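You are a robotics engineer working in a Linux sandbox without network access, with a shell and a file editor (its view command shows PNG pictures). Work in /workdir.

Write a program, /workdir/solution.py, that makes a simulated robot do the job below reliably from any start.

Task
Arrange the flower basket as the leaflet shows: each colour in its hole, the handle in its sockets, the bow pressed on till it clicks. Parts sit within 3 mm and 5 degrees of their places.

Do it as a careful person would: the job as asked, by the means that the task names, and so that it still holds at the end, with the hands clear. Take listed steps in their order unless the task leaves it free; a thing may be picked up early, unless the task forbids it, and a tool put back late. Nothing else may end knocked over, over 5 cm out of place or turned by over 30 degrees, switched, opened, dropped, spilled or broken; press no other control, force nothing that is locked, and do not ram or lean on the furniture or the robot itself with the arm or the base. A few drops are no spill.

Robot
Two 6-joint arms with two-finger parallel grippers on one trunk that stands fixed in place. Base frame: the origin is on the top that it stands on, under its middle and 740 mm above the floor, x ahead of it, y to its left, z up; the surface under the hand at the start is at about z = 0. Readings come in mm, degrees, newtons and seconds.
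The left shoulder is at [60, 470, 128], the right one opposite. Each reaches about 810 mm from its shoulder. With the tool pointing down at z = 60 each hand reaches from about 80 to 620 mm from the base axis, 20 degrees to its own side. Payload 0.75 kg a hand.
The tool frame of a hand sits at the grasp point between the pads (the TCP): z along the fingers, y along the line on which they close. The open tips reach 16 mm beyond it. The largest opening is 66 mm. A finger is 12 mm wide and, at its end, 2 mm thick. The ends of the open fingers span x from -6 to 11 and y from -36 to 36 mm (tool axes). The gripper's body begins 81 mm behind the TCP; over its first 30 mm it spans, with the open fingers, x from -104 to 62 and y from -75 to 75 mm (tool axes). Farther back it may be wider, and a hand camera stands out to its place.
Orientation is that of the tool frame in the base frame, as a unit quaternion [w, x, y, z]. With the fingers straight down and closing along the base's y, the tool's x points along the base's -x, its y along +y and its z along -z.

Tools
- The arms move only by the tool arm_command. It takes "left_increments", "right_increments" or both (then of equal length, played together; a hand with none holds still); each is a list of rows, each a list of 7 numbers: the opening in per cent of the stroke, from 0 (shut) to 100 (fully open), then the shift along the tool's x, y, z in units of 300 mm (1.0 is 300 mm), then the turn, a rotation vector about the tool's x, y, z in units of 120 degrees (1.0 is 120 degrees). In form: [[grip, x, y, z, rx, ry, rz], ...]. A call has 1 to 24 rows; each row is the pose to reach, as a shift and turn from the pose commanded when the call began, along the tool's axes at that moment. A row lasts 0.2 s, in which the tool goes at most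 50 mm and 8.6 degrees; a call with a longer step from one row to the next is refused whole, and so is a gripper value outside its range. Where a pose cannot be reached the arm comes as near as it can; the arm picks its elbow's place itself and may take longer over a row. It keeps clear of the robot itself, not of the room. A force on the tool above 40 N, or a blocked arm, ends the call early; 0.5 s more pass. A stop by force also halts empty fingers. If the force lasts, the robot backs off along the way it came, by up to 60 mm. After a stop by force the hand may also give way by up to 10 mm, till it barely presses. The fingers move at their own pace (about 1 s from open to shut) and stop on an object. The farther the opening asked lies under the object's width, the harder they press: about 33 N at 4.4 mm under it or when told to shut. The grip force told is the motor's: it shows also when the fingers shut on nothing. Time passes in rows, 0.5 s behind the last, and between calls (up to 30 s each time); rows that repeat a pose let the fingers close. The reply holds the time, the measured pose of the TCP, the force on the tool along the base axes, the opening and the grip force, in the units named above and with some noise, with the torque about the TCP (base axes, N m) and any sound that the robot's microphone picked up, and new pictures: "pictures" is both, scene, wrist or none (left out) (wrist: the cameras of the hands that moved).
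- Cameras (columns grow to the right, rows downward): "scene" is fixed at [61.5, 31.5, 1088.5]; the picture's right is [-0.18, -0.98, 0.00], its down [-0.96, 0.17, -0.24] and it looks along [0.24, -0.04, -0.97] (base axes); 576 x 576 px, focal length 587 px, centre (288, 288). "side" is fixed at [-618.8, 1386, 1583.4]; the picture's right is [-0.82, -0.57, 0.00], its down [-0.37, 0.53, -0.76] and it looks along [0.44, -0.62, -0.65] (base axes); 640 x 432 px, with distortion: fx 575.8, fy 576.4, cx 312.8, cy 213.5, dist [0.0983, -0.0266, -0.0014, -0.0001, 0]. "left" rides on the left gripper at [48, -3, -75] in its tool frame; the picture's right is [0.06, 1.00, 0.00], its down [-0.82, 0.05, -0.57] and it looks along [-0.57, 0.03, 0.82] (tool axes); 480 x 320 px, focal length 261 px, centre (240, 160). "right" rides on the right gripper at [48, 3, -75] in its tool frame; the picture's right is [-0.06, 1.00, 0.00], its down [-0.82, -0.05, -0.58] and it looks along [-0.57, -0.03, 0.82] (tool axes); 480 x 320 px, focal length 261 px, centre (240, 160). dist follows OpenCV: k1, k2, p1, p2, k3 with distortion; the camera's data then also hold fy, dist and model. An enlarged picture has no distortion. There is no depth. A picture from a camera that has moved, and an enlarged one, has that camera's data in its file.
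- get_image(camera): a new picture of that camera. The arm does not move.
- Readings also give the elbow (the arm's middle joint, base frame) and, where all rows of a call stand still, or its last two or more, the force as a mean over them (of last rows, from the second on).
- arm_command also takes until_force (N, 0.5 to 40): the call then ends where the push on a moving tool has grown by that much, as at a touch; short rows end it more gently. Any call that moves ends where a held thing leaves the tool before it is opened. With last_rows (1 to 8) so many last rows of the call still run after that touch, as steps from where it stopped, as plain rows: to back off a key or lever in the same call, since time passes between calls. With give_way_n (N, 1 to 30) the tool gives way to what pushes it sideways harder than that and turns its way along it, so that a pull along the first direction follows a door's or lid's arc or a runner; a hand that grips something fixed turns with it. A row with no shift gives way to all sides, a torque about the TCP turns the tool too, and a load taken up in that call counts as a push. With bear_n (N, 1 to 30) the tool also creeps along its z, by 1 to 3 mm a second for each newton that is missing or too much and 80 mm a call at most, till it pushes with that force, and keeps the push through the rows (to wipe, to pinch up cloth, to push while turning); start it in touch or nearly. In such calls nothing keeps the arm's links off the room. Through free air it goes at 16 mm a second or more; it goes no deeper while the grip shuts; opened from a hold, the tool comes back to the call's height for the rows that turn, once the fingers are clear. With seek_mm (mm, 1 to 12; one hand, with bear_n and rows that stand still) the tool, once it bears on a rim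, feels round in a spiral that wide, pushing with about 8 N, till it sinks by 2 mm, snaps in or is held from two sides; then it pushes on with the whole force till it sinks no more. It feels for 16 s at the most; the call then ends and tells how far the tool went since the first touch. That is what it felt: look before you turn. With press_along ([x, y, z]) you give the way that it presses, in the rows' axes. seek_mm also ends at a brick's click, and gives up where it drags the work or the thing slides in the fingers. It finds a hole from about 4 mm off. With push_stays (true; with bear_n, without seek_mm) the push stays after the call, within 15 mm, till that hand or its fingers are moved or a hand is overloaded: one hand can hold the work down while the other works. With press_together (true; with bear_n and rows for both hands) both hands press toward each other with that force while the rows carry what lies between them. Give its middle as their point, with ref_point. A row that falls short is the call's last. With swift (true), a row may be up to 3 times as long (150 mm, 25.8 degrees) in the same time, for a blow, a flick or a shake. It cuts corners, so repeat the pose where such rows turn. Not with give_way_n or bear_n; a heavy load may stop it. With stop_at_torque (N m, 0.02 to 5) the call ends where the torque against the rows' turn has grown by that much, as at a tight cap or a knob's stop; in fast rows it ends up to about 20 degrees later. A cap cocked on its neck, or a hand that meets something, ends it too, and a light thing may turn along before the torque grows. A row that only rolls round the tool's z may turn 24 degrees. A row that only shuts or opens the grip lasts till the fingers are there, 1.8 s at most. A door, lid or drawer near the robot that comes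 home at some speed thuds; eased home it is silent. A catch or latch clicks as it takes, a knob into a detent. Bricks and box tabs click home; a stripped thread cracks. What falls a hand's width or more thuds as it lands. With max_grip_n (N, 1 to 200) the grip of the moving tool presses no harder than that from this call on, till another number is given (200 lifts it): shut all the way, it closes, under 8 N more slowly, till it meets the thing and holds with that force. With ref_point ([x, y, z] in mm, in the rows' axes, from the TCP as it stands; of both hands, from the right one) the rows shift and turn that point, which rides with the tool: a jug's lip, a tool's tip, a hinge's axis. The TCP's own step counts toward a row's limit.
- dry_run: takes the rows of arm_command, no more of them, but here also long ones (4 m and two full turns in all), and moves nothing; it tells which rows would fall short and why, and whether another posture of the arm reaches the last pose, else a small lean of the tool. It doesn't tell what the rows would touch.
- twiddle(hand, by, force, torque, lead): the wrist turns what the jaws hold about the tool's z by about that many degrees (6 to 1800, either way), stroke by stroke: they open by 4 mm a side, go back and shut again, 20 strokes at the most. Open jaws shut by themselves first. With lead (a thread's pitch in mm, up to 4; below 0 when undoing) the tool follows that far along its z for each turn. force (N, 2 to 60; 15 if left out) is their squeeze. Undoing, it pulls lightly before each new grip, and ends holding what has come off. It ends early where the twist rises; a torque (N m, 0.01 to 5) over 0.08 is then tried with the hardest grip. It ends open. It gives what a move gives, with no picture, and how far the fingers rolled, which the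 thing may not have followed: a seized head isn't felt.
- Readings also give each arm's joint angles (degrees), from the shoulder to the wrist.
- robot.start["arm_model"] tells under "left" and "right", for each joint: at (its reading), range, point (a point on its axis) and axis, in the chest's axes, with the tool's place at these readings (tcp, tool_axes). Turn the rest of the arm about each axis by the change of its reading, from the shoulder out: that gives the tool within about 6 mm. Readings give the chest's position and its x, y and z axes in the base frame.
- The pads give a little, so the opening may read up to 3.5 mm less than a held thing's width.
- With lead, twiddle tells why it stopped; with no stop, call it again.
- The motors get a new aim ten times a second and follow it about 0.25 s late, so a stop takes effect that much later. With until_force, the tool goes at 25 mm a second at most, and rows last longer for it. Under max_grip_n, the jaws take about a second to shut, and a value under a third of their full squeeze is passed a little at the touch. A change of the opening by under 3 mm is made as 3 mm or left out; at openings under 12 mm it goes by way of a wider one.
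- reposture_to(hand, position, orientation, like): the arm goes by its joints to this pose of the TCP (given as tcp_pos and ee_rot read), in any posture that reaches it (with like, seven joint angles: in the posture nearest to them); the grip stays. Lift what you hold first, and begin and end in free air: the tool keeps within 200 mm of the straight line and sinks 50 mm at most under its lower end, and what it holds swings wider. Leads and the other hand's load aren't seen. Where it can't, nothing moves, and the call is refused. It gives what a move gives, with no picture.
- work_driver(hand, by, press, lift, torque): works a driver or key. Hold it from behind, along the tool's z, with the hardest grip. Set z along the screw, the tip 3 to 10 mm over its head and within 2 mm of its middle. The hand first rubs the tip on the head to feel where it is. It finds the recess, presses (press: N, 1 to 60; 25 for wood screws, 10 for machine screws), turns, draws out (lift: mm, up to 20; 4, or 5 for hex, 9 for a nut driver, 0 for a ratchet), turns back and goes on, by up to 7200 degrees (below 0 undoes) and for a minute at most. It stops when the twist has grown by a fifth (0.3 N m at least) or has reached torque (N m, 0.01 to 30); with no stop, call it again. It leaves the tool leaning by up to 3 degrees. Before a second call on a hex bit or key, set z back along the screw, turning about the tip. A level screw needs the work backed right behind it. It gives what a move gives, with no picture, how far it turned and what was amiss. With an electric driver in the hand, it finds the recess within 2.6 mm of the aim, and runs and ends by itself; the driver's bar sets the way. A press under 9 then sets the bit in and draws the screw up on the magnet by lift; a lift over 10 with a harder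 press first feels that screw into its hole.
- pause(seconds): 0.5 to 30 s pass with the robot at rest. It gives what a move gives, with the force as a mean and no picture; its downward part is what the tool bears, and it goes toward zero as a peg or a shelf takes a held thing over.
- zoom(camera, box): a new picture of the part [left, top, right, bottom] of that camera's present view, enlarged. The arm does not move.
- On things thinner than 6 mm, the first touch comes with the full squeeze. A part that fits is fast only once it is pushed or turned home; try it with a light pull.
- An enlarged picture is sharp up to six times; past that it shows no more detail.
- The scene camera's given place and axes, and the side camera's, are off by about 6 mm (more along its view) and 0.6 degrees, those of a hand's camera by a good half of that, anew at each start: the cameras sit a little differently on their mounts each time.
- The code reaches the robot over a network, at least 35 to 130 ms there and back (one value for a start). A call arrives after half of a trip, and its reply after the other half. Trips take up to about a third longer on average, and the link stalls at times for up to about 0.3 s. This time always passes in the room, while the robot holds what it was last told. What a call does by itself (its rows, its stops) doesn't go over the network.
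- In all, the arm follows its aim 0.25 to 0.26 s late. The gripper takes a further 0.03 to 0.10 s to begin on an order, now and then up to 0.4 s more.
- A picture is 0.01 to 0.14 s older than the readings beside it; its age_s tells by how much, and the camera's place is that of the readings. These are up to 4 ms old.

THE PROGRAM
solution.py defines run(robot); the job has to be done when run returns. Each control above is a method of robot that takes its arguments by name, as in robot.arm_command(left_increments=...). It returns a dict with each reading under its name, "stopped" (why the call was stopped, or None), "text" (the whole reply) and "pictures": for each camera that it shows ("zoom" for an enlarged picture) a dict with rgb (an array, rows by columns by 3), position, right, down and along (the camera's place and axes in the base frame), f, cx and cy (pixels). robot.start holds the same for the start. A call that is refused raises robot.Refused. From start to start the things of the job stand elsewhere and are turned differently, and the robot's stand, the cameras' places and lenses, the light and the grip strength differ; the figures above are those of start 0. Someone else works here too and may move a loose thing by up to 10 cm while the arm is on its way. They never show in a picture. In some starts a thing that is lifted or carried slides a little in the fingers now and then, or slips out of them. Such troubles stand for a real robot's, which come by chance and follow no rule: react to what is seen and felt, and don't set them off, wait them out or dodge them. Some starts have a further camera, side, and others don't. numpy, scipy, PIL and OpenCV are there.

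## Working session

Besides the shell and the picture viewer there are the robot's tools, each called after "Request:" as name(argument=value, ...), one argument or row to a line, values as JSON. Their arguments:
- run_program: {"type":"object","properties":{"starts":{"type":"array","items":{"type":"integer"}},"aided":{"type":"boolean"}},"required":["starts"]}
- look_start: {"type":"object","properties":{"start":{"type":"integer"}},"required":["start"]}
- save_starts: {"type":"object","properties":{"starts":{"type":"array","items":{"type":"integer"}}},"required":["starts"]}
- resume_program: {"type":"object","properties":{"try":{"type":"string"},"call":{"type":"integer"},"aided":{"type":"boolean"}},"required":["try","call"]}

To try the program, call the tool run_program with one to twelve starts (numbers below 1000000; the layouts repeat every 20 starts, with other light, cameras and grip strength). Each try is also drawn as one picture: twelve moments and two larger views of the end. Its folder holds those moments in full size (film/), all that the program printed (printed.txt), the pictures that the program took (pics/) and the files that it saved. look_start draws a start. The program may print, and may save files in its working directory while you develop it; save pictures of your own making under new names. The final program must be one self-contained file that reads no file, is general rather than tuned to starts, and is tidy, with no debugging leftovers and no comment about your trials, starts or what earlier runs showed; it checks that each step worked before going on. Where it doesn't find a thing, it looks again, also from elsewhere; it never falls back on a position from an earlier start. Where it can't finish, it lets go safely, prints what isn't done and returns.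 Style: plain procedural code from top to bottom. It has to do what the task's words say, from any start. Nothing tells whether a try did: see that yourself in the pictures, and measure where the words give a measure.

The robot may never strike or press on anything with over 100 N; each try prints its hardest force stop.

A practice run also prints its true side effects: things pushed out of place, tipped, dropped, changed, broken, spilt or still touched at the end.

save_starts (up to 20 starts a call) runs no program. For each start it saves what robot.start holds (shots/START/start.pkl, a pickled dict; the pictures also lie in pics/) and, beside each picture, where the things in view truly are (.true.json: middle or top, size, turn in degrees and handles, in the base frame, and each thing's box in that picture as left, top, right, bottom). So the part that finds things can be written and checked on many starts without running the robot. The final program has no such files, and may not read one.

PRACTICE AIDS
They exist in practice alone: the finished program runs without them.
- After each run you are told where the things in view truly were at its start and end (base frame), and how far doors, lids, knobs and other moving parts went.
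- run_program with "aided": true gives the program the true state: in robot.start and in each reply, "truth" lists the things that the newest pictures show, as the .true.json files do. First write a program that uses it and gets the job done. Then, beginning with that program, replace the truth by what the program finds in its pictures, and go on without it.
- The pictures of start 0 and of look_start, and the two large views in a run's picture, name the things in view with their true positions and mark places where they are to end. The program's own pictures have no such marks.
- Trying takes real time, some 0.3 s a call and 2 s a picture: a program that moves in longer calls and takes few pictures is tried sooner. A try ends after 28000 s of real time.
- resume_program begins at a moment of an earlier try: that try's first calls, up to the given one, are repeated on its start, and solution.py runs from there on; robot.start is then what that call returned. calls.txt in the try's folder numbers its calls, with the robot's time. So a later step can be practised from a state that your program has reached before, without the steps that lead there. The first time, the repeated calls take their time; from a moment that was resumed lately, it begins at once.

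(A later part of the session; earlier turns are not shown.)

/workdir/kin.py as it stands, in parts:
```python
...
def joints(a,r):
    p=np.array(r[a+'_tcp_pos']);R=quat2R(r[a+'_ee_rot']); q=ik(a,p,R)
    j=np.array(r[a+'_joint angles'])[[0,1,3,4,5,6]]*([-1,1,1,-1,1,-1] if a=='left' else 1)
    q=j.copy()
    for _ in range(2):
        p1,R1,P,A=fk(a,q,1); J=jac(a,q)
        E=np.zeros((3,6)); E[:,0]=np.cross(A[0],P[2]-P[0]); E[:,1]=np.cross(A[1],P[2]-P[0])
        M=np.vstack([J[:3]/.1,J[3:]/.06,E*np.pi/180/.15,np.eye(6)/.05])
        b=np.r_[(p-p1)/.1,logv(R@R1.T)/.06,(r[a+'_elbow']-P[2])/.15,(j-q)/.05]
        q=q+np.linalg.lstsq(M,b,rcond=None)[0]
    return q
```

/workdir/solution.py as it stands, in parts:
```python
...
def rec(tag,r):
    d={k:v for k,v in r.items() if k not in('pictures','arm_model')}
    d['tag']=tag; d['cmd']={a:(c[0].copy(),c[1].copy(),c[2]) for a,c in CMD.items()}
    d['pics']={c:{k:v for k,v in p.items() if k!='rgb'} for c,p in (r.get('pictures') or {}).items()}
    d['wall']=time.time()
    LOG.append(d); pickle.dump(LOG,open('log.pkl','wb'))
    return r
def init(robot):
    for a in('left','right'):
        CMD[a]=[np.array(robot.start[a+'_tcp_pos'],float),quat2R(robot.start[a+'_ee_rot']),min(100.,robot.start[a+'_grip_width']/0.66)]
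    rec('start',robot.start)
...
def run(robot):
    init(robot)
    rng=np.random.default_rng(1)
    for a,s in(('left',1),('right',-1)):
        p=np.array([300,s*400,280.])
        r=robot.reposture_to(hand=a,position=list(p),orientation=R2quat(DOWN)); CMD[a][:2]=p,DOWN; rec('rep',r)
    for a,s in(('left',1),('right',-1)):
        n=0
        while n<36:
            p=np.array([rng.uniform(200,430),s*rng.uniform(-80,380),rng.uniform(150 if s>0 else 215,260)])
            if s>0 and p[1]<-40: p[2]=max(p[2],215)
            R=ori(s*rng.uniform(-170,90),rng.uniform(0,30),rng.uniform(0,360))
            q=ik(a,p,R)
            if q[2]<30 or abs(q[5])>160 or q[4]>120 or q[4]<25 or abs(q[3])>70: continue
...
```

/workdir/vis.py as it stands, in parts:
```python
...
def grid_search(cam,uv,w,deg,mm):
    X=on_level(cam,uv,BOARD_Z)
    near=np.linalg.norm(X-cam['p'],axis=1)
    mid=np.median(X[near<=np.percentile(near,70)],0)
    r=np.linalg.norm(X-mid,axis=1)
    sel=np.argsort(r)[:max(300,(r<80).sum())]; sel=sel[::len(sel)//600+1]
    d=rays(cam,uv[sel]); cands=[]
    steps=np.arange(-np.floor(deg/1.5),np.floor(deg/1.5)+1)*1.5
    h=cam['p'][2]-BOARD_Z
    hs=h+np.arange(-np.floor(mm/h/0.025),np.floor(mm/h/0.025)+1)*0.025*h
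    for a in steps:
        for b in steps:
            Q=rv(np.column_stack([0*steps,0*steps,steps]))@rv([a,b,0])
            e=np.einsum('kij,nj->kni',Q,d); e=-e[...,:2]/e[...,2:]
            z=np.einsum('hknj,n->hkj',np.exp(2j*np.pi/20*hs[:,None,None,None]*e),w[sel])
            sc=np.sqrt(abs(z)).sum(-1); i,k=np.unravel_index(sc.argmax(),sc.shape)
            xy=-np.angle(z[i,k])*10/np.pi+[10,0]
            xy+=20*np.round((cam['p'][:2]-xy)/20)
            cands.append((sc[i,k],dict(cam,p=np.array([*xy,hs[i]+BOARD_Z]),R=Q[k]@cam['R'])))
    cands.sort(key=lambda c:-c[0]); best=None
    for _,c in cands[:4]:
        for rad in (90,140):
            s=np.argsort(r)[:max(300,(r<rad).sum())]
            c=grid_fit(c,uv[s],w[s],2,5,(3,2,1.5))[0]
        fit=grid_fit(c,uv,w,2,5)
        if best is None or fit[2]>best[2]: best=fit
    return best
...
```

```bash
mkdir -p /workdir/src; cd /workdir/src; cat > p0_base.py <<'EOF'
"""Arranges the flower basket as its leaflet shows.

All places are in the board frame: millimetres from the middle of the parts board, at table height.
The grid printed on the board calibrates the scene camera and both arms.
"""
import itertools

import cv2
import numpy as np
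from scipy.optimize import least_squares
from scipy.spatial.transform import Rotation

ARMS = ('left', 'right')
SIDE = {'left': 1, 'right': -1}
OTHER = {'left': 'right', 'right': 'left'}
X, Y, Z = np.eye(3)
BOARD_Z = 6.0
BOARD_HALF = (150.0, 400.0)

STATE = {}
ARM = {}
THING = {}


class Trouble(Exception):
    """A step did not work."""


# ---------------------------------------------------------------- geometry

def unit(v):
    v = np.asarray(v, float)
    return v / np.maximum(np.linalg.norm(v, axis=-1, keepdims=True), 1e-9)


def norm(v):
    return np.linalg.norm(v, axis=-1)


def turn(v):
    """Rotation matrix of a rotation vector in degrees."""
    return Rotation.from_rotvec(np.radians(v)).as_matrix()


def turn_of(R):
    return np.degrees(Rotation.from_matrix(R).as_rotvec())


def about(axis, deg):
    """Rotation matrices about the x (0), y (1) or z (2) axis."""
    c, s = np.cos(np.radians(deg)), np.sin(np.radians(deg))
    R = np.zeros(np.shape(deg) + (3, 3))
    i, j = (axis + 1) % 3, (axis + 2) % 3
    R[..., axis, axis] = 1
    R[..., i, i] = R[..., j, j] = c
    R[..., j, i], R[..., i, j] = s, -s
    return R


def angle(a, b):
    return np.degrees(np.arccos(np.clip((unit(a) * unit(b)).sum(-1), -1, 1)))


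def swing(a, b):
    """The shortest rotation that takes direction a to direction b."""
    return turn(unit(np.cross(a, b)) * angle(a, b))


def tool_axes(z, y):
    """Tool orientation with the fingers along z, closing as nearly along y as can be."""
    z = unit(z)
    x = unit(np.cross(y, z))
    return np.stack([x, np.cross(z, x), z], -1)


def pointing(heading, lean):
    """Tool pointing down, with its hand camera looking along heading, leant that way by lean."""
    return about(2, heading) @ about(1, 180.0 - np.asarray(lean))


def from_quat(q):
    return Rotation.from_quat([q[1], q[2], q[3], q[0]]).as_matrix()


def to_quat(R):
    return np.roll(Rotation.from_matrix(R).as_quat(), 1).tolist()


# ---------------------------------------------------------------- arm kinematics

UPPER, FORE, HAND = 305.85, 300.0, 199.75
BEND = 11.227
Q_LOW = np.array([-150.0, -85, 27, -150, 14, -168])
Q_HIGH = np.array([150.0, 62, 165, 150, 119, 168])
# Errors of an arm: joint zeros, camera place and turn, base place and turn, sag under weight.
ERROR_SIZE = np.array([1, 1, 1, 3, 3, 3, 3.5, 3.5, 3.5, .4, .4, .4, 20, 20, 3, .3, .3, 1.5, .08, .15, .4])


def chain(q):
    """Tool pose, joint points and joint axes, from the shoulder, for joint angles q."""
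    q = np.asarray(q, float)
    A = about(2, q[..., 0])
    elbow = (A @ about(1, q[..., 1] + BEND))[..., 2] * UPPER
    B = A @ about(1, q[..., 1] + q[..., 2] - 90)
    wrist = elbow + B[..., 0] * FORE
    C = B @ about(0, q[..., 3])
    R = C @ about(1, q[..., 4]) @ about(0, q[..., 5]) @ about(1, 90.0)
    points = np.stack([0 * elbow, 0 * elbow, elbow, wrist, wrist, wrist], -2)
    axes = np.stack([A[..., 2], A[..., 1], A[..., 1], B[..., 0], C[..., 1], R[..., 2]], -2)
    return wrist + R[..., 2] * HAND, R, points, axes


def solve_chain(p, R):
    w = p - R[..., 2] * HAND
    d = norm(w)
    at_shoulder = np.arccos(np.clip((UPPER ** 2 + d ** 2 - FORE ** 2) / (2 * UPPER * d), -1, 1))
    at_elbow = np.arccos(np.clip((UPPER ** 2 + FORE ** 2 - d ** 2) / (2 * UPPER * FORE), -1, 1))
    q0 = np.degrees(np.arctan2(w[..., 1], w[..., 0]))
    q1 = np.degrees(np.arctan2(norm(w[..., :2]), w[..., 2]) - at_shoulder) - BEND
    q2 = 180 - np.degrees(at_elbow) + BEND
    M = np.swapaxes(about(2, q0) @ about(1, q1 + q2 - 90), -1, -2) @ R @ about(1, -90.0)
    wrist = [np.arctan2(M[..., 1, 0], -M[..., 2, 0]), np.arccos(np.clip(M[..., 0, 0], -1, 1)),
             np.arctan2(M[..., 0, 1], M[..., 0, 2])]
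    return np.stack([q0, q1, q2, *np.degrees(wrist)], -1)


def within_limits(q):
    return np.all((q > Q_LOW) & (q < Q_HIGH), -1)


def weight_torque(q):
    _, R, P, A = chain(q)
    masses = [(P[..., 2, :] / 2, 0.8, 2), ((P[..., 2, :] + P[..., 3, :]) / 2, 0.7, 3),
              (P[..., 3, :] + 90 * R[..., 2] - 10 * R[..., 0], 0.7, 6)]
    torque = np.zeros(np.shape(q))
    for centre, mass, joints in masses:
        torque[..., :joints] += (np.cross(centre[..., None, :] - P, -mass * Z) * A).sum(-1)[..., :joints]
    return torque / 100


def joint_error(arm, q):
    e = ARM[arm]['error']
    return e[:6] + weight_torque(q) * [0, e[18], e[19], e[20], e[20], 0]


def true_chain(arm, q):
    """As chain, in the board frame and with the arm's calibrated errors."""
    e = ARM[arm]['error']
    p, R, P, A = chain(q + joint_error(arm, q))
    B = turn(e[15:18]) @ ARM[arm]['base'][1]
    base = ARM[arm]['base'][0] + e[12:15]
    return p @ B.T + base, B @ R, P @ B.T + base, A @ B.T


def joints_for(arm, p, R):
    """The joint readings at which the tool truly has this pose."""
    e = ARM[arm]['error']
    B = turn(e[15:18]) @ ARM[arm]['base'][1]
    q = solve_chain((p - ARM[arm]['base'][0] - e[12:15]) @ B, B.T @ R)
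    return q - joint_error(arm, q - e[:6])


def pose(arm):
    return true_chain(arm, ARM[arm]['q'])[:2]


def read_joints(arm, reply):
    """Joint angles that agree best with all the readings."""
    s = SIDE[arm]
    told = np.array(reply[arm + '_joint angles'])[[0, 1, 3, 4, 5, 6]] * [-s, 1, 1, -s, 1, -s]
    p, R, P, A = chain(told)
    shoulder = ARM[arm]['shoulder']
    to_tool = np.radians(np.cross(A, p - P)).T
    to_elbow = np.radians(np.cross(A, P[2] - P)).T * [1, 1, 0, 0, 0, 0]
    M = np.vstack([to_tool / 0.1, A.T / 0.06, to_elbow / 0.15, np.eye(6) / 0.05])
    b = np.r_[(reply[arm + '_tcp_pos'] - shoulder - p) / 0.1, turn_of(from_quat(reply[arm + '_ee_rot']) @ R.T) / 0.06,
              (reply[arm + '_elbow'] - shoulder - P[2]) / 0.15, np.zeros(6)]
    return told + np.linalg.lstsq(M, b, rcond=None)[0]


EOF
cat > p1_motion.py <<'EOF'
# ---------------------------------------------------------------- moving

STROKE = 66.0
SAG = np.array([0, 0.165, 0.2, 0.6, 0.2, 0])
FRICTION = np.array([0.3, 0.42, 0.5, 0.22, 0.15, 0.3])
FRICTION_BY_LOAD = np.array([0, 0.05, 0, 0, 0, 0])


def call(name, **arguments):
    reply = getattr(STATE['robot'], name)(**arguments)
    take_readings(reply)
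    return reply


def take_readings(reply):
    for arm in ARMS:
        if reply.get(arm + '_tcp_pos') is not None:
            ARM[arm].update(q=read_joints(arm, reply), width=reply[arm + '_grip_width'],
                            force=np.array(reply[arm + '_force']))


def start_arms(robot):
    STATE['robot'] = robot
    start = robot.start
    for arm in ARMS:
        shoulder = np.array(start['arm_model'][arm]['point'][1]) + [0, 0, round(start['chest position'][2])]
        R = from_quat(start[arm + '_ee_rot'])
        cam = camera(start['pictures'][arm])
        ARM[arm] = {'shoulder': shoulder, 'base': (shoulder, np.eye(3)), 'error': np.zeros(len(ERROR_SIZE)),
                    'mount': (R.T @ (cam['p'] - start[arm + '_tcp_pos']), R.T @ cam['R']), 'lens': (cam['f'], cam['c']),
                    'views': [], 'slack': np.zeros((2, 6)), 'opening': STROKE, 'load': None, 'aim': None}
    take_readings(start)


def lead(arm, q, way):
    """How far the soft joints' command must lie beyond q for them to arrive there, moving that way."""
    torque = weight_torque(q)
    slack = ARM[arm]['slack']
    learnt = slack[0] * (1 - way) / 2 + slack[1] * (1 + way) / 2
    return -SAG * torque + way * (FRICTION + FRICTION_BY_LOAD * abs(torque)) + learnt


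def reset_aim(arm, q=None):
    """Gives the arm an absolute command, so that its commanded pose is known."""
    q = ARM[arm]['q'] if q is None else q
    aim = q + lead(arm, q, 0)
    p, R = chain(aim)[:2]
    call('reposture_to', hand=arm, position=(p + ARM[arm]['shoulder']).tolist(), orientation=to_quat(R))
    ARM[arm]['aim'] = aim


def send(arm, aims, **options):
    """Plays commanded joint angles as rows. Returns the last reply."""
    state = ARM[arm]
    for first in range(0, len(aims), 24):
        part = np.array(aims[first:first + 24])
        p0, R0 = chain(state['aim'])[:2]
        p, R = chain(part)[:2]
        grip = np.full((len(part), 1), 100 * state['opening'] / STROKE)
        rows = np.hstack([grip, (p - p0) @ R0 / 300, turn_of(R0.T @ R) / 120])
        reply = call('arm_command', **{arm + '_increments': rows.tolist()}, **options)
        state['aim'] = part[-1]
        state['sound'] = state.get('sound', '') + sounds_in(reply)
        if reply['stopped']:
            state['aim'] = state['q'] + lead(arm, state['q'], 0)
            state['aim_lost'] = True
            break
    return reply


def sounds_in(reply):
    return ' '.join(line for line in reply['text'].lower().splitlines() if 'sound' in line or 'heard' in line)


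def follow(arm, path, learn=True, **options):
    """Follows joint readings, one a row, making up for sag and friction. True if nothing stopped it."""
    state = ARM[arm]
    path = np.vstack([state['q'], path])
    index = np.arange(1, len(path))
    span = path[np.minimum(index + 1, len(path) - 1)] - path[np.maximum(index - 2, 0)]
    way = np.tanh(span / 0.04)
    aims = [state['aim']]
    for aim in path[1:] + lead(arm, path[1:], way):
        (p0, p1), (R0, R1) = chain([aims[-1], aim])[:2]
        steps = int(max(norm(p1 - p0) / 46, norm(turn_of(R0.T @ R1)) / 8.2)) + 1
        aims += list(np.linspace(aims[-1], aim, steps + 1)[1:])
    reply = send(arm, aims[1:], **options)
    if learn and not reply['stopped']:
        miss = np.clip(path[-1] - state['q'], -0.4, 0.4) * 0.35 * (abs(way[-1]) > 0.7)
        state['slack'] = np.clip(state['slack'] + miss * [way[-1] < 0, way[-1] > 0], -0.6, 0.6)
    return not reply['stopped']


def eased(count):
    """Fractions of a way in count full steps, with shorter ones at its end."""
    steps = np.ones(int(np.ceil(count)) or 1)
    if count > 1.5:
        steps = np.r_[0.6, steps[1:], 0.45, 0.2]
    return np.cumsum(steps) / steps.sum()


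def line(arm, p, R=None, step=15.0, **options):
    """Moves the tool along a straight line, by step millimetres a row."""
    p0, R0 = pose(arm)
    spin = turn_of(R0.T @ R) if R is not None else np.zeros(3)
    t = eased(max(norm(p - p0) / step, norm(spin) / 5))[:, None]
    path = joints_for(arm, p0 + t * (p - p0), R0 @ turn(t * spin))
    if np.any(path < Q_LOW - 6) or np.any(path > Q_HIGH + 6):
        raise Trouble('a straight move lies out of reach')
    return follow(arm, path, **options)


def settle(arm, p, R, within=1.0, point=np.zeros(3), weights=np.ones(3), tries=6):
    """Nudges the tool till a point that rides with it is that near its place. Returns the miss."""
    for attempt in range(tries + 1):
        p1, R1 = pose(arm)
        miss = p + R @ point - p1 - R1 @ point
        spin = turn_of(R @ R1.T)
        if attempt == tries or (norm(miss * weights) < within and norm(spin) < 1.2):
            return norm(miss * weights)
        _, _, P, A = true_chain(arm, ARM[arm]['q'])
        M = np.vstack([np.radians(np.cross(A, p1 + R1 @ point - P)).T * weights[:, None], A.T * 0.7])
        b = np.r_[miss * weights, spin * 0.7]
        best = (np.inf, None)
        for count in range(1, 7):
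            for used in map(list, itertools.combinations(range(6), count)):
                step = np.zeros(6)
                step[used] = np.linalg.solve(M[:, used].T @ M[:, used] + 0.3 * np.eye(count), M[:, used].T @ b)
                cost = norm(M @ step - b) ** 2 + 0.3 * step @ step + 0.15 * count
                best = min(best, (cost, step), key=lambda c: c[0])
        if not follow(arm, [ARM[arm]['q'] + best[1]]):
            return np.inf


def set_opening(arm, width, rows=1, **options):
    ARM[arm]['opening'] = float(np.clip(width, 0, STROKE))
    return send(arm, [ARM[arm]['aim']] * rows, **options)


def sweep(arm, waypoints):
    """Moves by the joints through the waypoints."""
    corners = np.vstack([ARM[arm]['q'], waypoints])
    dense = np.vstack([np.linspace(a, b, 40) for a, b in zip(corners, corners[1:])])
    p, R = chain(dense)[:2]
    cost = np.maximum(norm(np.diff(p, axis=0)) / 36, norm(turn_of(np.swapaxes(R[:-1], 1, 2) @ R[1:])) / 7)
    cost = np.r_[0, np.cumsum(np.maximum(cost, abs(np.diff(dense, axis=0)).max(1) / 9) + 1e-9)]
    t = eased(cost[-1]) * cost[-1]
    return follow(arm, np.column_stack([np.interp(t, cost, column) for column in dense.T]))


EOF
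cat > p2_camera.py <<'EOF'
# ---------------------------------------------------------------- cameras

def camera(picture):
    u, _, v = np.linalg.svd(np.column_stack([picture['right'], picture['down'], picture['along']]))
    return {'p': np.array(picture['position'], float), 'R': u @ v, 'f': float(picture['f']),
            'c': np.array([picture['cx'], picture['cy']], float) - 0.5, 'rgb': np.asarray(picture['rgb'])}


def project(cam, points):
    local = (np.asarray(points, float) - cam['p']) @ cam['R']
    return cam['c'] + cam['f'] * local[..., :2] / np.maximum(local[..., 2:], 1e-3)


def rays(cam, uv):
    d = (np.asarray(uv, float) - cam['c']) / cam['f']
    return np.concatenate([d, np.ones_like(d[..., :1])], -1) @ cam['R'].T


def on_level(cam, uv, z):
    d = rays(cam, uv)
    return cam['p'] + d * ((z - cam['p'][2]) / np.minimum(d[..., 2:], -1e-3))


def pixel_grid(cam):
    rows, columns = cam['rgb'].shape[:2]
    return np.stack(np.meshgrid(np.arange(columns), np.arange(rows)), -1).astype(float)


def in_picture(cam, uv, margin=1):
    return np.all((uv >= margin) & (uv <= np.array(cam['rgb'].shape[1::-1]) - 1 - margin), -1)


def sample(image, uv):
    flat = np.asarray(uv, np.float32).reshape(-1, 2)
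    count = len(flat)
    flat = np.vstack([flat, np.zeros((-count % 512, 2), np.float32)]).reshape(-1, 512, 2)
    values = cv2.remap(image, flat, None, cv2.INTER_LINEAR, borderMode=cv2.BORDER_REPLICATE)
    return values.reshape((-1,) + image.shape[2:])[:count].reshape(np.shape(uv)[:-1] + image.shape[2:])


def disk(size):
    return cv2.getStructuringElement(cv2.MORPH_ELLIPSE, (int(size) | 1, int(size) | 1))


def hand_camera(arm, q=None):
    """The true pose of a hand's camera, with its lens and no picture."""
    state = ARM[arm]
    p, R = true_chain(arm, state['q'] if q is None else q)[:2]
    e = state['error']
    return {'p': p + R @ (state['mount'][0] + e[6:9]), 'R': R @ turn(e[9:12]) @ state['mount'][1],
            'f': state['lens'][0], 'c': state['lens'][1], 'name': arm, 'tool': (p, R), 'width': state['width']}


def placed_camera(name):
    return STATE['scene'] if name == 'scene' else hand_camera(name)


def with_picture(name, picture):
    seen = camera(picture)
    return dict(placed_camera(name), f=seen['f'], c=seen['c'], rgb=seen['rgb'])


def look(name):
    return with_picture(name, call('get_image', camera=name)['pictures'][name])


def look_closely(name, points, margin=10.0):
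    """An enlarged picture that holds the points, with a margin in millimetres."""
    cam = placed_camera(name)
    size = 2 * cam['c'] + 1
    points = np.reshape(points, (-1, 3))
    uv = project(cam, points) + 0.5
    pad = (margin * cam['f'] / np.maximum((points - cam['p']) @ cam['R'][:, 2], 20))[:, None]
    low, high = np.clip((uv - pad).min(0), 0, size), np.clip((uv + pad).max(0), 0, size)
    half = size / 2 * np.clip(((high - low) / size).max(), 1 / 6, 1)
    middle = np.clip((low + high) / 2, half, size - half)
    box = np.round(np.r_[middle - half, middle + half]).astype(int).tolist()
    return with_picture(name, call('zoom', camera=name, box=box)['pictures']['zoom'])


# ---------------------------------------------------------------- calibration by the board's grid

def tints(rgb):
    """Warmth and greenness of each pixel, whatever its brightness."""
    r, g, b = np.moveaxis(np.log(np.asarray(rgb, np.float32) + 4), -1, 0)
    return np.stack([r - b, g - (r + b) / 2], -1)


def grid_points(cam, margin=30):
    """Pixels on the thin bright lines of the board, and their weights."""
    ground = on_level(cam, pixel_grid(cam), BOARD_Z)
    distance = norm(ground - cam['p'])
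    inside = (abs(ground[..., 0]) < 135 + margin) & (abs(ground[..., 1]) < 385 + margin)
    inside &= 20 * cam['f'] * (cam['p'][2] - BOARD_Z) / distance ** 2 > 7
    if inside.sum() < 2000:
        return np.zeros((0, 2)), np.zeros(0)
    width = cam['f'] / np.median(distance[inside]) * 0.5
    size = int(2 * np.ceil(1.5 + width) + 1)
    smooth = cv2.medianBlur(cam['rgb'], size + 2)
    light = np.log(smooth.astype(np.float32).mean(-1) + 4)
    tint = tints(smooth)
    grey = (tint[..., 0] < 0.3) & (tint[..., 0] > -0.65) & (abs(tint[..., 1]) < 0.14) & (light > 3.6) & (light < 5.4)
    usable = inside & (cv2.erode(grey.astype(np.uint8), disk(5)) > 0)
    usable &= cv2.morphologyEx(light, cv2.MORPH_GRADIENT, disk(size + 2)) < 0.16
    if usable.sum() < 1000:
        return np.zeros((0, 2)), np.zeros(0)
    ridge = cv2.GaussianBlur(np.log(cam['rgb'].astype(np.float32).mean(-1) + 4) - light, (0, 0), max(0.6, width / 2))
    ridge -= 0.5 * cv2.blur(ridge, (2 * size + 1, 2 * size + 1))
    noise = 1.48 * np.median(abs(ridge[usable] - np.median(ridge[usable])))
    v, u = np.nonzero(usable & (ridge > max(0.02, 2.8 * noise)))
    keep = slice(None, None, len(u) // 6000 + 1)
    return np.column_stack([u, v])[keep].astype(float), np.minimum(ridge[v, u], 0.12)[keep]


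def grid_fit(cam, uv, weight, widths=(3, 2, 1.5, 1, 0.7, 0.7, 0.7)):
    """Moves a camera till the points lie on grid lines. Returns it, its information and a score."""
    p, R = cam['p'], cam['R']
    local = rays(dict(cam, R=np.eye(3)), uv)
    damping = np.diag([1 / 25] * 3 + [1 / np.radians(2) ** 2] * 3)
    each = np.arange(len(uv))
    for width in widths:
        d = local @ R.T
        depth = (BOARD_Z - p[2]) / np.minimum(d[:, 2], -1e-3)
        reach = d * depth[:, None]
        ground = p + reach
        slope = np.concatenate([np.tile(np.eye(2), (len(d), 1, 1)), -(d[:, :2] / d[:, 2:])[..., None]], -1)
        size = np.hypot(norm((slope @ R)[..., :2]) * depth[:, None] / cam['f'], 0.3)
        off = ((ground[:, :2] + [0, 10]) % 20 - 10) / size
        nearer = abs(off).argmin(1)
        off, slope = off[each, nearer], slope[each, nearer] / size[each, nearer, None]
        J = np.hstack([slope, np.cross(reach, slope)])
        on_grid = (abs(ground[:, 0]) < 131.5) & (abs(ground[:, 1]) < 381.5)
        weighted = J.T * (1.25 * on_grid * weight / (1 + (off / width) ** 2) ** 2)
        information = weighted @ J
        step = np.linalg.solve(information + damping, -weighted @ off)
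        p, R = p + step[:3], turn(np.degrees(step[3:])) @ R
    score = np.average(np.exp(-off ** 2 / 2) - np.minimum(0.9, size.sum(1) / 8), weights=weight * on_grid + 1e-9)
    return dict(cam, p=p, R=R), information, score


def grid_search(cam, uv, weight, degrees, millimetres):
    """As grid_fit, for a camera that may be off by this much. It may end whole squares off."""
    ground = on_level(cam, uv, BOARD_Z)
    distance = norm(ground - cam['p'])
    spread = norm(ground - np.median(ground[distance <= np.percentile(distance, 70)], 0))
    order = np.argsort(spread)
    core = order[:max(300, (spread < 80).sum())]
    core = core[::len(core) // 600 + 1]
    d = rays(cam, uv[core])
    steps = np.arange(-(degrees // 1.5), degrees // 1.5 + 1) * 1.5
    height = cam['p'][2] - BOARD_Z
    count = millimetres // (0.025 * height)
    heights = height * (1 + 0.025 * np.arange(-count, count + 1))
    found = []
    for a, b in itertools.product(steps, steps):
        turns = about(2, steps) @ turn([a, b, 0])
        e = d @ np.swapaxes(turns, 1, 2)
        waves = np.exp(-0.1j * np.pi * heights[:, None, None, None] * e[..., :2] / e[..., 2:])
        sums = np.einsum('hknj,n->hkj', waves, weight[core])
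        strength = np.sqrt(abs(sums)).sum(-1)
        i, k = np.unravel_index(strength.argmax(), strength.shape)
        xy = [10, 0] - np.angle(sums[i, k]) * 10 / np.pi
        xy += 20 * np.round((cam['p'][:2] - xy) / 20)
        found.append((strength[i, k], dict(cam, p=np.r_[xy, heights[i] + BOARD_Z], R=turns[k] @ cam['R'])))
    fits = []
    for _, fit in sorted(found, key=lambda f: -f[0])[:4]:
        for radius in (90, 140):
            near = order[:max(300, (spread < radius).sum())]
            fit = grid_fit(fit, uv[near], weight[near], (3, 2, 1.5))[0]
        fits.append(grid_fit(fit, uv, weight))
    return max(fits, key=lambda f: f[2])


def outline_contrast(cam, tint, gap=4.0):
    """How sharply the tint changes across each of the board's two pairs of edges, as this camera would see them."""
    scores = []
    for axis in (0, 1):
        along = np.arange(-BOARD_HALF[1 - axis], BOARD_HALF[1 - axis], 4.0)
        total = 0.0
        for sign in (-1, 1):
            points = np.zeros((2, len(along), 3))
            points[..., 1 - axis] = along
            points[0, :, axis], points[0, :, 2] = sign * (BOARD_HALF[axis] - gap), BOARD_Z
            points[1, :, axis] = sign * (BOARD_HALF[axis] + gap)
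            uv = project(cam, points)
            inner, outer = sample(tint, uv)
            seen = in_picture(cam, uv).all(0) & (inner[:, 0] < 0.3)
            total += np.clip(outer[:, 0] - inner[:, 0], -0.4, 0.4)[seen].sum()
        scores.append(total)
    return np.array(scores)


def count_squares(cam):
    """Shifts a camera by whole grid squares till the board's outline fits. Returns it and the weaker contrast."""
    tint = tints(cv2.GaussianBlur(cam['rgb'], (0, 0), 0.7))
    shifts = [np.array([i, j, 0]) for i in range(-60, 61, 20) for j in range(-60, 61, 20)]
    scores = np.array([outline_contrast(dict(cam, p=cam['p'] + shift), tint) for shift in shifts])
    best = scores.sum(1).argmax()
    return dict(cam, p=cam['p'] + shifts[best]), scores[best].min()


def find_board(cam):
    """The board's middle and turn in the base frame, from a whole picture of the scene camera."""
    tint = tints(cv2.GaussianBlur(cam['rgb'], (0, 0), 0.7))[..., 0]
    xs, ys = np.arange(-50, 750, 2.0), np.arange(-720, 720, 2.0)
    plane = np.stack([*np.meshgrid(xs, ys, indexing='ij'), np.full((len(xs), len(ys)), 3.0)], -1)
    best = (-np.inf, None, None)
    for yaw in np.arange(-10, 10.1, 1.0):
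        uv = project(cam, plane @ about(2, yaw).T)
        flat = sample(tint, uv)
        seen = in_picture(cam, uv)
        score = 0
        for axis, length in ((0, (401, 1)), (1, (1, 151))):
            rise = np.clip(np.roll(flat, -3, axis) - np.roll(flat, 3, axis), -0.4, 0.4) * seen
            rise = cv2.boxFilter(rise.astype(np.float32), -1, length, normalize=False, borderType=cv2.BORDER_CONSTANT)
            half = int(BOARD_HALF[axis] / 2)
            score = score + (np.roll(rise, -half, axis) - np.roll(rise, half, axis)) * (1 + axis)
        score = cv2.blur(score, (3, 3))[100:300, 220:500]
        i, j = np.unravel_index(score.argmax(), score.shape)
        if score[i, j] > best[0]:
            best = (score[i, j], about(2, yaw) @ [xs[100 + i], ys[220 + j], 0], yaw)
    if best[0] < 100:
        raise Trouble('the parts board was not found')
    return best[1], best[2]


def calibrate_scene():
    """Places the scene camera and, roughly, the arms in the board frame."""
    cam = camera(call('get_image', camera='scene')['pictures']['scene'])
    middle, yaw = find_board(cam)
    B = about(2, -yaw)
    for arm in ARMS:
        ARM[arm]['base'] = (B @ (ARM[arm]['shoulder'] - middle), B)
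    STATE['pole'] = B @ -middle
    STATE['scene'] = cam = dict(cam, p=B @ (cam['p'] - middle), R=B @ cam['R'], name='scene')
    views = [look_closely('scene', corners_of([0, y, BOARD_Z], [140, 140, 0]), 0) for y in (-270, 0, 270)]
    points = [grid_points(view, 10) for view in views]
    uv = np.vstack([(p[0] - view['c']) * views[0]['f'] / view['f'] + views[0]['c'] for p, view in zip(points, views)])
    if len(uv) > 500:
        fit, _, score = grid_search(views[0], uv, np.concatenate([p[1] for p in points]), 1.5, 30)
        if score > 0.3:
            STATE['scene'] = count_squares(dict(cam, p=fit['p'], R=fit['R']))[0]
    STATE['grey'] = np.median(sample(cam['rgb'], project(STATE['scene'], [
        [x, y, BOARD_Z] for x in range(-140, 141, 10) for y in range(-390, 391, 10)])), 0)


def corners_of(middle, half):
    return np.asarray(middle, float) + np.array(list(itertools.product((-1, 1), repeat=3))) * half


def view_terms(arm, view):
    """By how much a measured camera pose differs from the arm's model, and how the errors would move it."""
    q, p, R, _ = view
    cam = hand_camera(arm, q)
    _, tool, P, A = true_chain(arm, q)

    def spins(axes, points):
        return np.radians(np.hstack([np.cross(axes, cam['p'] - points), axes]))

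    def shifts(axes):
        return np.hstack([axes, 0 * axes])

    joints = spins(A, P)
    sag = joints * weight_torque(q)[:, None]
    J = np.vstack([joints, shifts(tool.T), spins(tool.T, cam['p']), shifts(np.eye(3)), spins(np.eye(3), P[0]),
                   sag[1], sag[2], sag[3] + sag[4]]).T
    return np.r_[p - cam['p'], np.radians(turn_of(R @ cam['R'].T))], J


def fit_arm(arm, rounds=1):
    """Fits the arm's errors to all its views; later views count for more."""
    state = ARM[arm]
    for _ in range(rounds):
        H = np.diag(1 / ERROR_SIZE ** 2)
        g = -H @ state['error']
        for age, view in enumerate(reversed(state['views'])):
            miss, J = view_terms(arm, view)
            weight = view[3] / (1 + miss @ view[3] @ miss / (30 if rounds == 1 else 1e4)) * (0.25 + 0.75 * 0.8 ** age)
            H += J.T @ weight @ J
            g += J.T @ weight @ miss
        state['error'] = state['error'] + np.linalg.solve(H, g)
    state['spread'] = np.linalg.inv(H)


def learn_from(cam):
    """Adds a hand's picture of the grid to its arm's calibration. True if the picture was of use."""
    arm = cam['name']
    state = ARM[arm]
    first = not state['views']
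    uv, weight = grid_points(cam, 60 if first else 10)
    if len(uv) < 400:
        return False
    if first:
        fit = grid_search(cam, uv, weight, 10.5, 20)[0]
        fit, contrast = count_squares(fit)
        if contrast < 3:
            return False
        fit, information, score = grid_fit(fit, uv, weight)
    elif len(state['views']) < 5:
        fit, information, score = grid_search(cam, uv, weight, 3, 8)
        shift = 20 * np.round((cam['p'] - fit['p']) / 20) * [1, 1, 0]
        fit, information, score = grid_fit(dict(fit, p=fit['p'] + shift), uv, weight, (1, 0.7, 0.7))
    else:
        fit, information, score = grid_fit(cam, uv, weight)
    if score < 0.35:
        return False
    doubt = np.linalg.inv(16 * information + 1e-6 * np.eye(6)) + np.diag([0.2 ** 2] * 3 + [np.radians(0.05) ** 2] * 3)
    view = (state['q'].copy(), fit['p'], fit['R'], np.linalg.inv(doubt))
    if len(state['views']) >= 5:
        miss, J = view_terms(arm, view)
        if miss @ np.linalg.solve(doubt + J @ state['spread'] @ J.T, miss) > 250:
            return False
    state['views'] = state['views'][:12] + state['views'][12:][-25:] + [view]
    fit_arm(arm, 3 if len(state['views']) <= 5 else 1)
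    return True


def look_by_hand(arm):
    """A whole picture of a hand's camera, which also keeps the calibration fresh."""
    cam = look(arm)
    learn_from(cam)
    return dict(hand_camera(arm), rgb=cam['rgb'])


def calibrate_arm(arm):
    """Shows the hand's camera the board from many postures, high above all things."""
    s = SIDE[arm]
    corner_views = [(-20, 300, 235, -10, -10), (-40, 330, 245, 10, -15), (20, 300, 240, 50, -10), (40, 290, 235, 110, -10)]
    further_views = [(-30, 250, 235, -45, -20), (-70, 130, 225, -80, -5), (-50, 60, 225, -60, 15), (-80, 150, 225, -10, -10),
                     (0, 200, 235, -140, -15), (30, 300, 240, -160, 0), (0, 320, 240, -90, -25), (-20, 260, 235, 0, -20),
                     (-20, 230, 235, 60, -10), (-50, 330, 240, 10, 0)]
    for views in (corner_views, further_views):
        for x, y, z, heading, lean in views:
            q = joints_for(arm, np.array([x, s * y, z]), pointing(s * heading, lean))
            if not within_limits(q):
                continue
            sweep(arm, [q])
            if learn_from(look(arm)) and views is corner_views:
                break
        if not ARM[arm]['views']:
            raise Trouble('the ' + arm + ' hand does not see the board')
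    if len(ARM[arm]['views']) < 5:
        raise Trouble('the ' + arm + ' arm could not be calibrated')


PARK = np.array([12.0, -24, 104, 0, 85, 0])


def park_joints(arm):
    return PARK * [SIDE[arm], 1, 1, 1, 1, 1]


def clear_the_view():
    """Lifts both hands and swings them out beside the board."""
    for arm in ARMS:
        p, R = chain(ARM[arm]['q'])[:2]
        high = solve_chain(p * [0.93, 0.93, 0] + Z * max(p[2], 140), R)
        reset_aim(arm, high)
        sweep(arm, [park_joints(arm)])


EOF
cat > dev_hooks.py <<'EOF'
import pickle, time, os, traceback
DEV = {'n': 0, 'log': [], 'pic': 0, 't0': time.time(), 'time': 0}
np.set_printoptions(precision=2, suppress=True, linewidth=200)
_call = call
def call(name, **kw):
    r = _call(name, **kw)
    DEV['n'] += 1
    DEV['time'] = r.get('time_s') or DEV['time']
    DEV['last'] = r
    if r.get('truth'): DEV['truth'] = r['truth']
    if r.get('stopped'): print('  [%d] STOPPED' % DEV['n'], r['stopped'])
    extra = [l for l in r['text'].splitlines() if not l.startswith(('time_s', 'left_', 'right_', 'chest', 'pictures', 'truth')) and 'times; it has' not in l]
    if extra and name != 'zoom': print('  [%d] text:' % DEV['n'], ' | '.join(extra)[:300])
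    return r
_with_picture = with_picture
def with_picture(name, picture):
    cam = _with_picture(name, picture)
    os.makedirs('cams', exist_ok=True)
    DEV['pic'] = cam['id'] = DEV['n']
    ok, buf = cv2.imencode('.png', cam['rgb'][..., ::-1], [cv2.IMWRITE_PNG_COMPRESSION, 1])
    pickle.dump(dict(cam, rgb=buf, tag=DEV.get('tag', '')), open('cams/%04d.pkl' % DEV['n'], 'wb'))
    return cam
def note(*a):
    print('[%d %.0fs]' % (DEV['n'], DEV['time']), *[np.round(x, 2) if isinstance(x, (float, np.ndarray)) else x for x in a], flush=True)
def checkpoint(name):
    note('CHECKPOINT', name, 'real %.0fs' % (time.time() - DEV['t0']))
    pickle.dump(({k: v for k, v in STATE.items() if k != 'robot'}, ARM, THING, DEV['n']), open('ck_%s.pkl' % name, 'wb'))
def restore(robot, path):
    s, a, t, n = pickle.load(open('/workdir/' + path, 'rb'))
    STATE.update(s); ARM.update(a); THING.update(t); DEV['n'] = n; STATE['robot'] = robot
EOF
cd ..; cat > build.sh <<'EOF'
#!/bin/bash
# build.sh main.py : dev build
cd /workdir; cat src/p*.py src/dev_hooks.py > lib.py; cat lib.py "$1" > solution.py; python3 -c "import ast;ast.parse(open('solution.py').read())"
EOF
chmod +x build.sh
cat > e1.py <<'EOF'
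def run(robot):
    start_arms(robot)
    clear_the_view()
    calibrate_scene()
    note('base',ARM['left']['base'][0],STATE['scene']['p'],STATE['grey'])
    for arm in ARMS:
        calibrate_arm(arm)
        note(arm,len(ARM[arm]['views']),ARM[arm]['error'])
        for v in ARM[arm]['views']: print('   ',view_terms(arm,v)[0]*[1,1,1,57,57,57])
        sweep(arm,[park_joints(arm)])
    checkpoint('cal')
EOF
./build.sh e1.py; python3 -c "
from lib import *
import json
print(chain(park_joints('left'))[0]+[60,470,128])
for s in range(20):
    st=pickle.load(open(f'shots/{s}/start.pkl','rb'))
    t=time.time()
    print(s,find_board(camera(st['pictures']['scene'])),[x['centre'] for x in json.load(open(f'shots/{s}/pics/000_scene.true.json'))['things'] if 'board' in x['name']],round(time.time()-t,1))
"
```

```text
[333.41 528.12 285.43]
0 (array([354.,  -6.,   0.]), np.float64(0.0)) [[345.0, 5.0, 19.0]] 0.4
1 (array([352.,   6.,   0.]), np.float64(0.0)) [[345.0, 5.0, 19.0]] 0.4
2 (array([290.,  -8.,   0.]), np.float64(0.0)) [[295.0, 5.0, 19.0]] 0.4
3 (array([356.,   4.,   0.]), np.float64(0.0)) [[345.0, 5.0, 19.0]] 0.4
4 (array([346.,  -6.,   0.]), np.float64(0.0)) [[345.0, 5.0, 19.0]] 0.4
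5 (array([350.,  10.,   0.]), np.float64(0.0)) [[345.0, 5.0, 19.0]] 0.4
6 (array([338., -50.,   0.]), np.float64(0.0)) [[345.0, -45.0, 19.0]] 0.4
7 (array([354.,   2.,   0.]), np.float64(0.0)) [[345.0, 5.0, 19.0]] 0.4
8 (array([334.,  -8.,   0.]), np.float64(0.0)) [[345.0, 5.0, 19.0]] 0.4
9 (array([342.,  12.,   0.]), np.float64(0.0)) [[345.0, 5.0, 19.0]] 0.4
10 (array([348.,   4.,   0.]), np.float64(0.0)) [[345.0, 5.0, 19.0]] 0.4
11 (array([352.,  20.,   0.]), np.float64(0.0)) [[345.0, 5.0, 19.0]] 0.4
12 (array([292.,  28.,   0.]), np.float64(0.0)) [[295.0, 5.0, 19.0]] 0.4
13 (array([352.,  18.,   0.]), np.float64(0.0)) [[345.0, 5.0, 19.0]] 0.4
14 (array([340.,   8.,   0.]), np.float64(0.0)) [[345.0, 5.0, 19.0]] 0.4
15 (array([342.,  16.,   0.]), np.float64(0.0)) [[345.0, 5.0, 19.0]] 0.4
16 (array([344., -28.,   0.]), np.float64(0.0)) [[345.0, -45.0, 19.0]] 0.4
17 (array([328.,   4.,   0.]), np.float64(0.0)) [[345.0, 5.0, 19.0]] 0.4
18 (array([344.,  10.,   0.]), np.float64(0.0)) [[345.0, 5.0, 19.0]] 0.4
19 (array([ 342., -112.,    0.]), np.float64(0.0)) [[345.0, -95.0, 19.0]] 0.4
```

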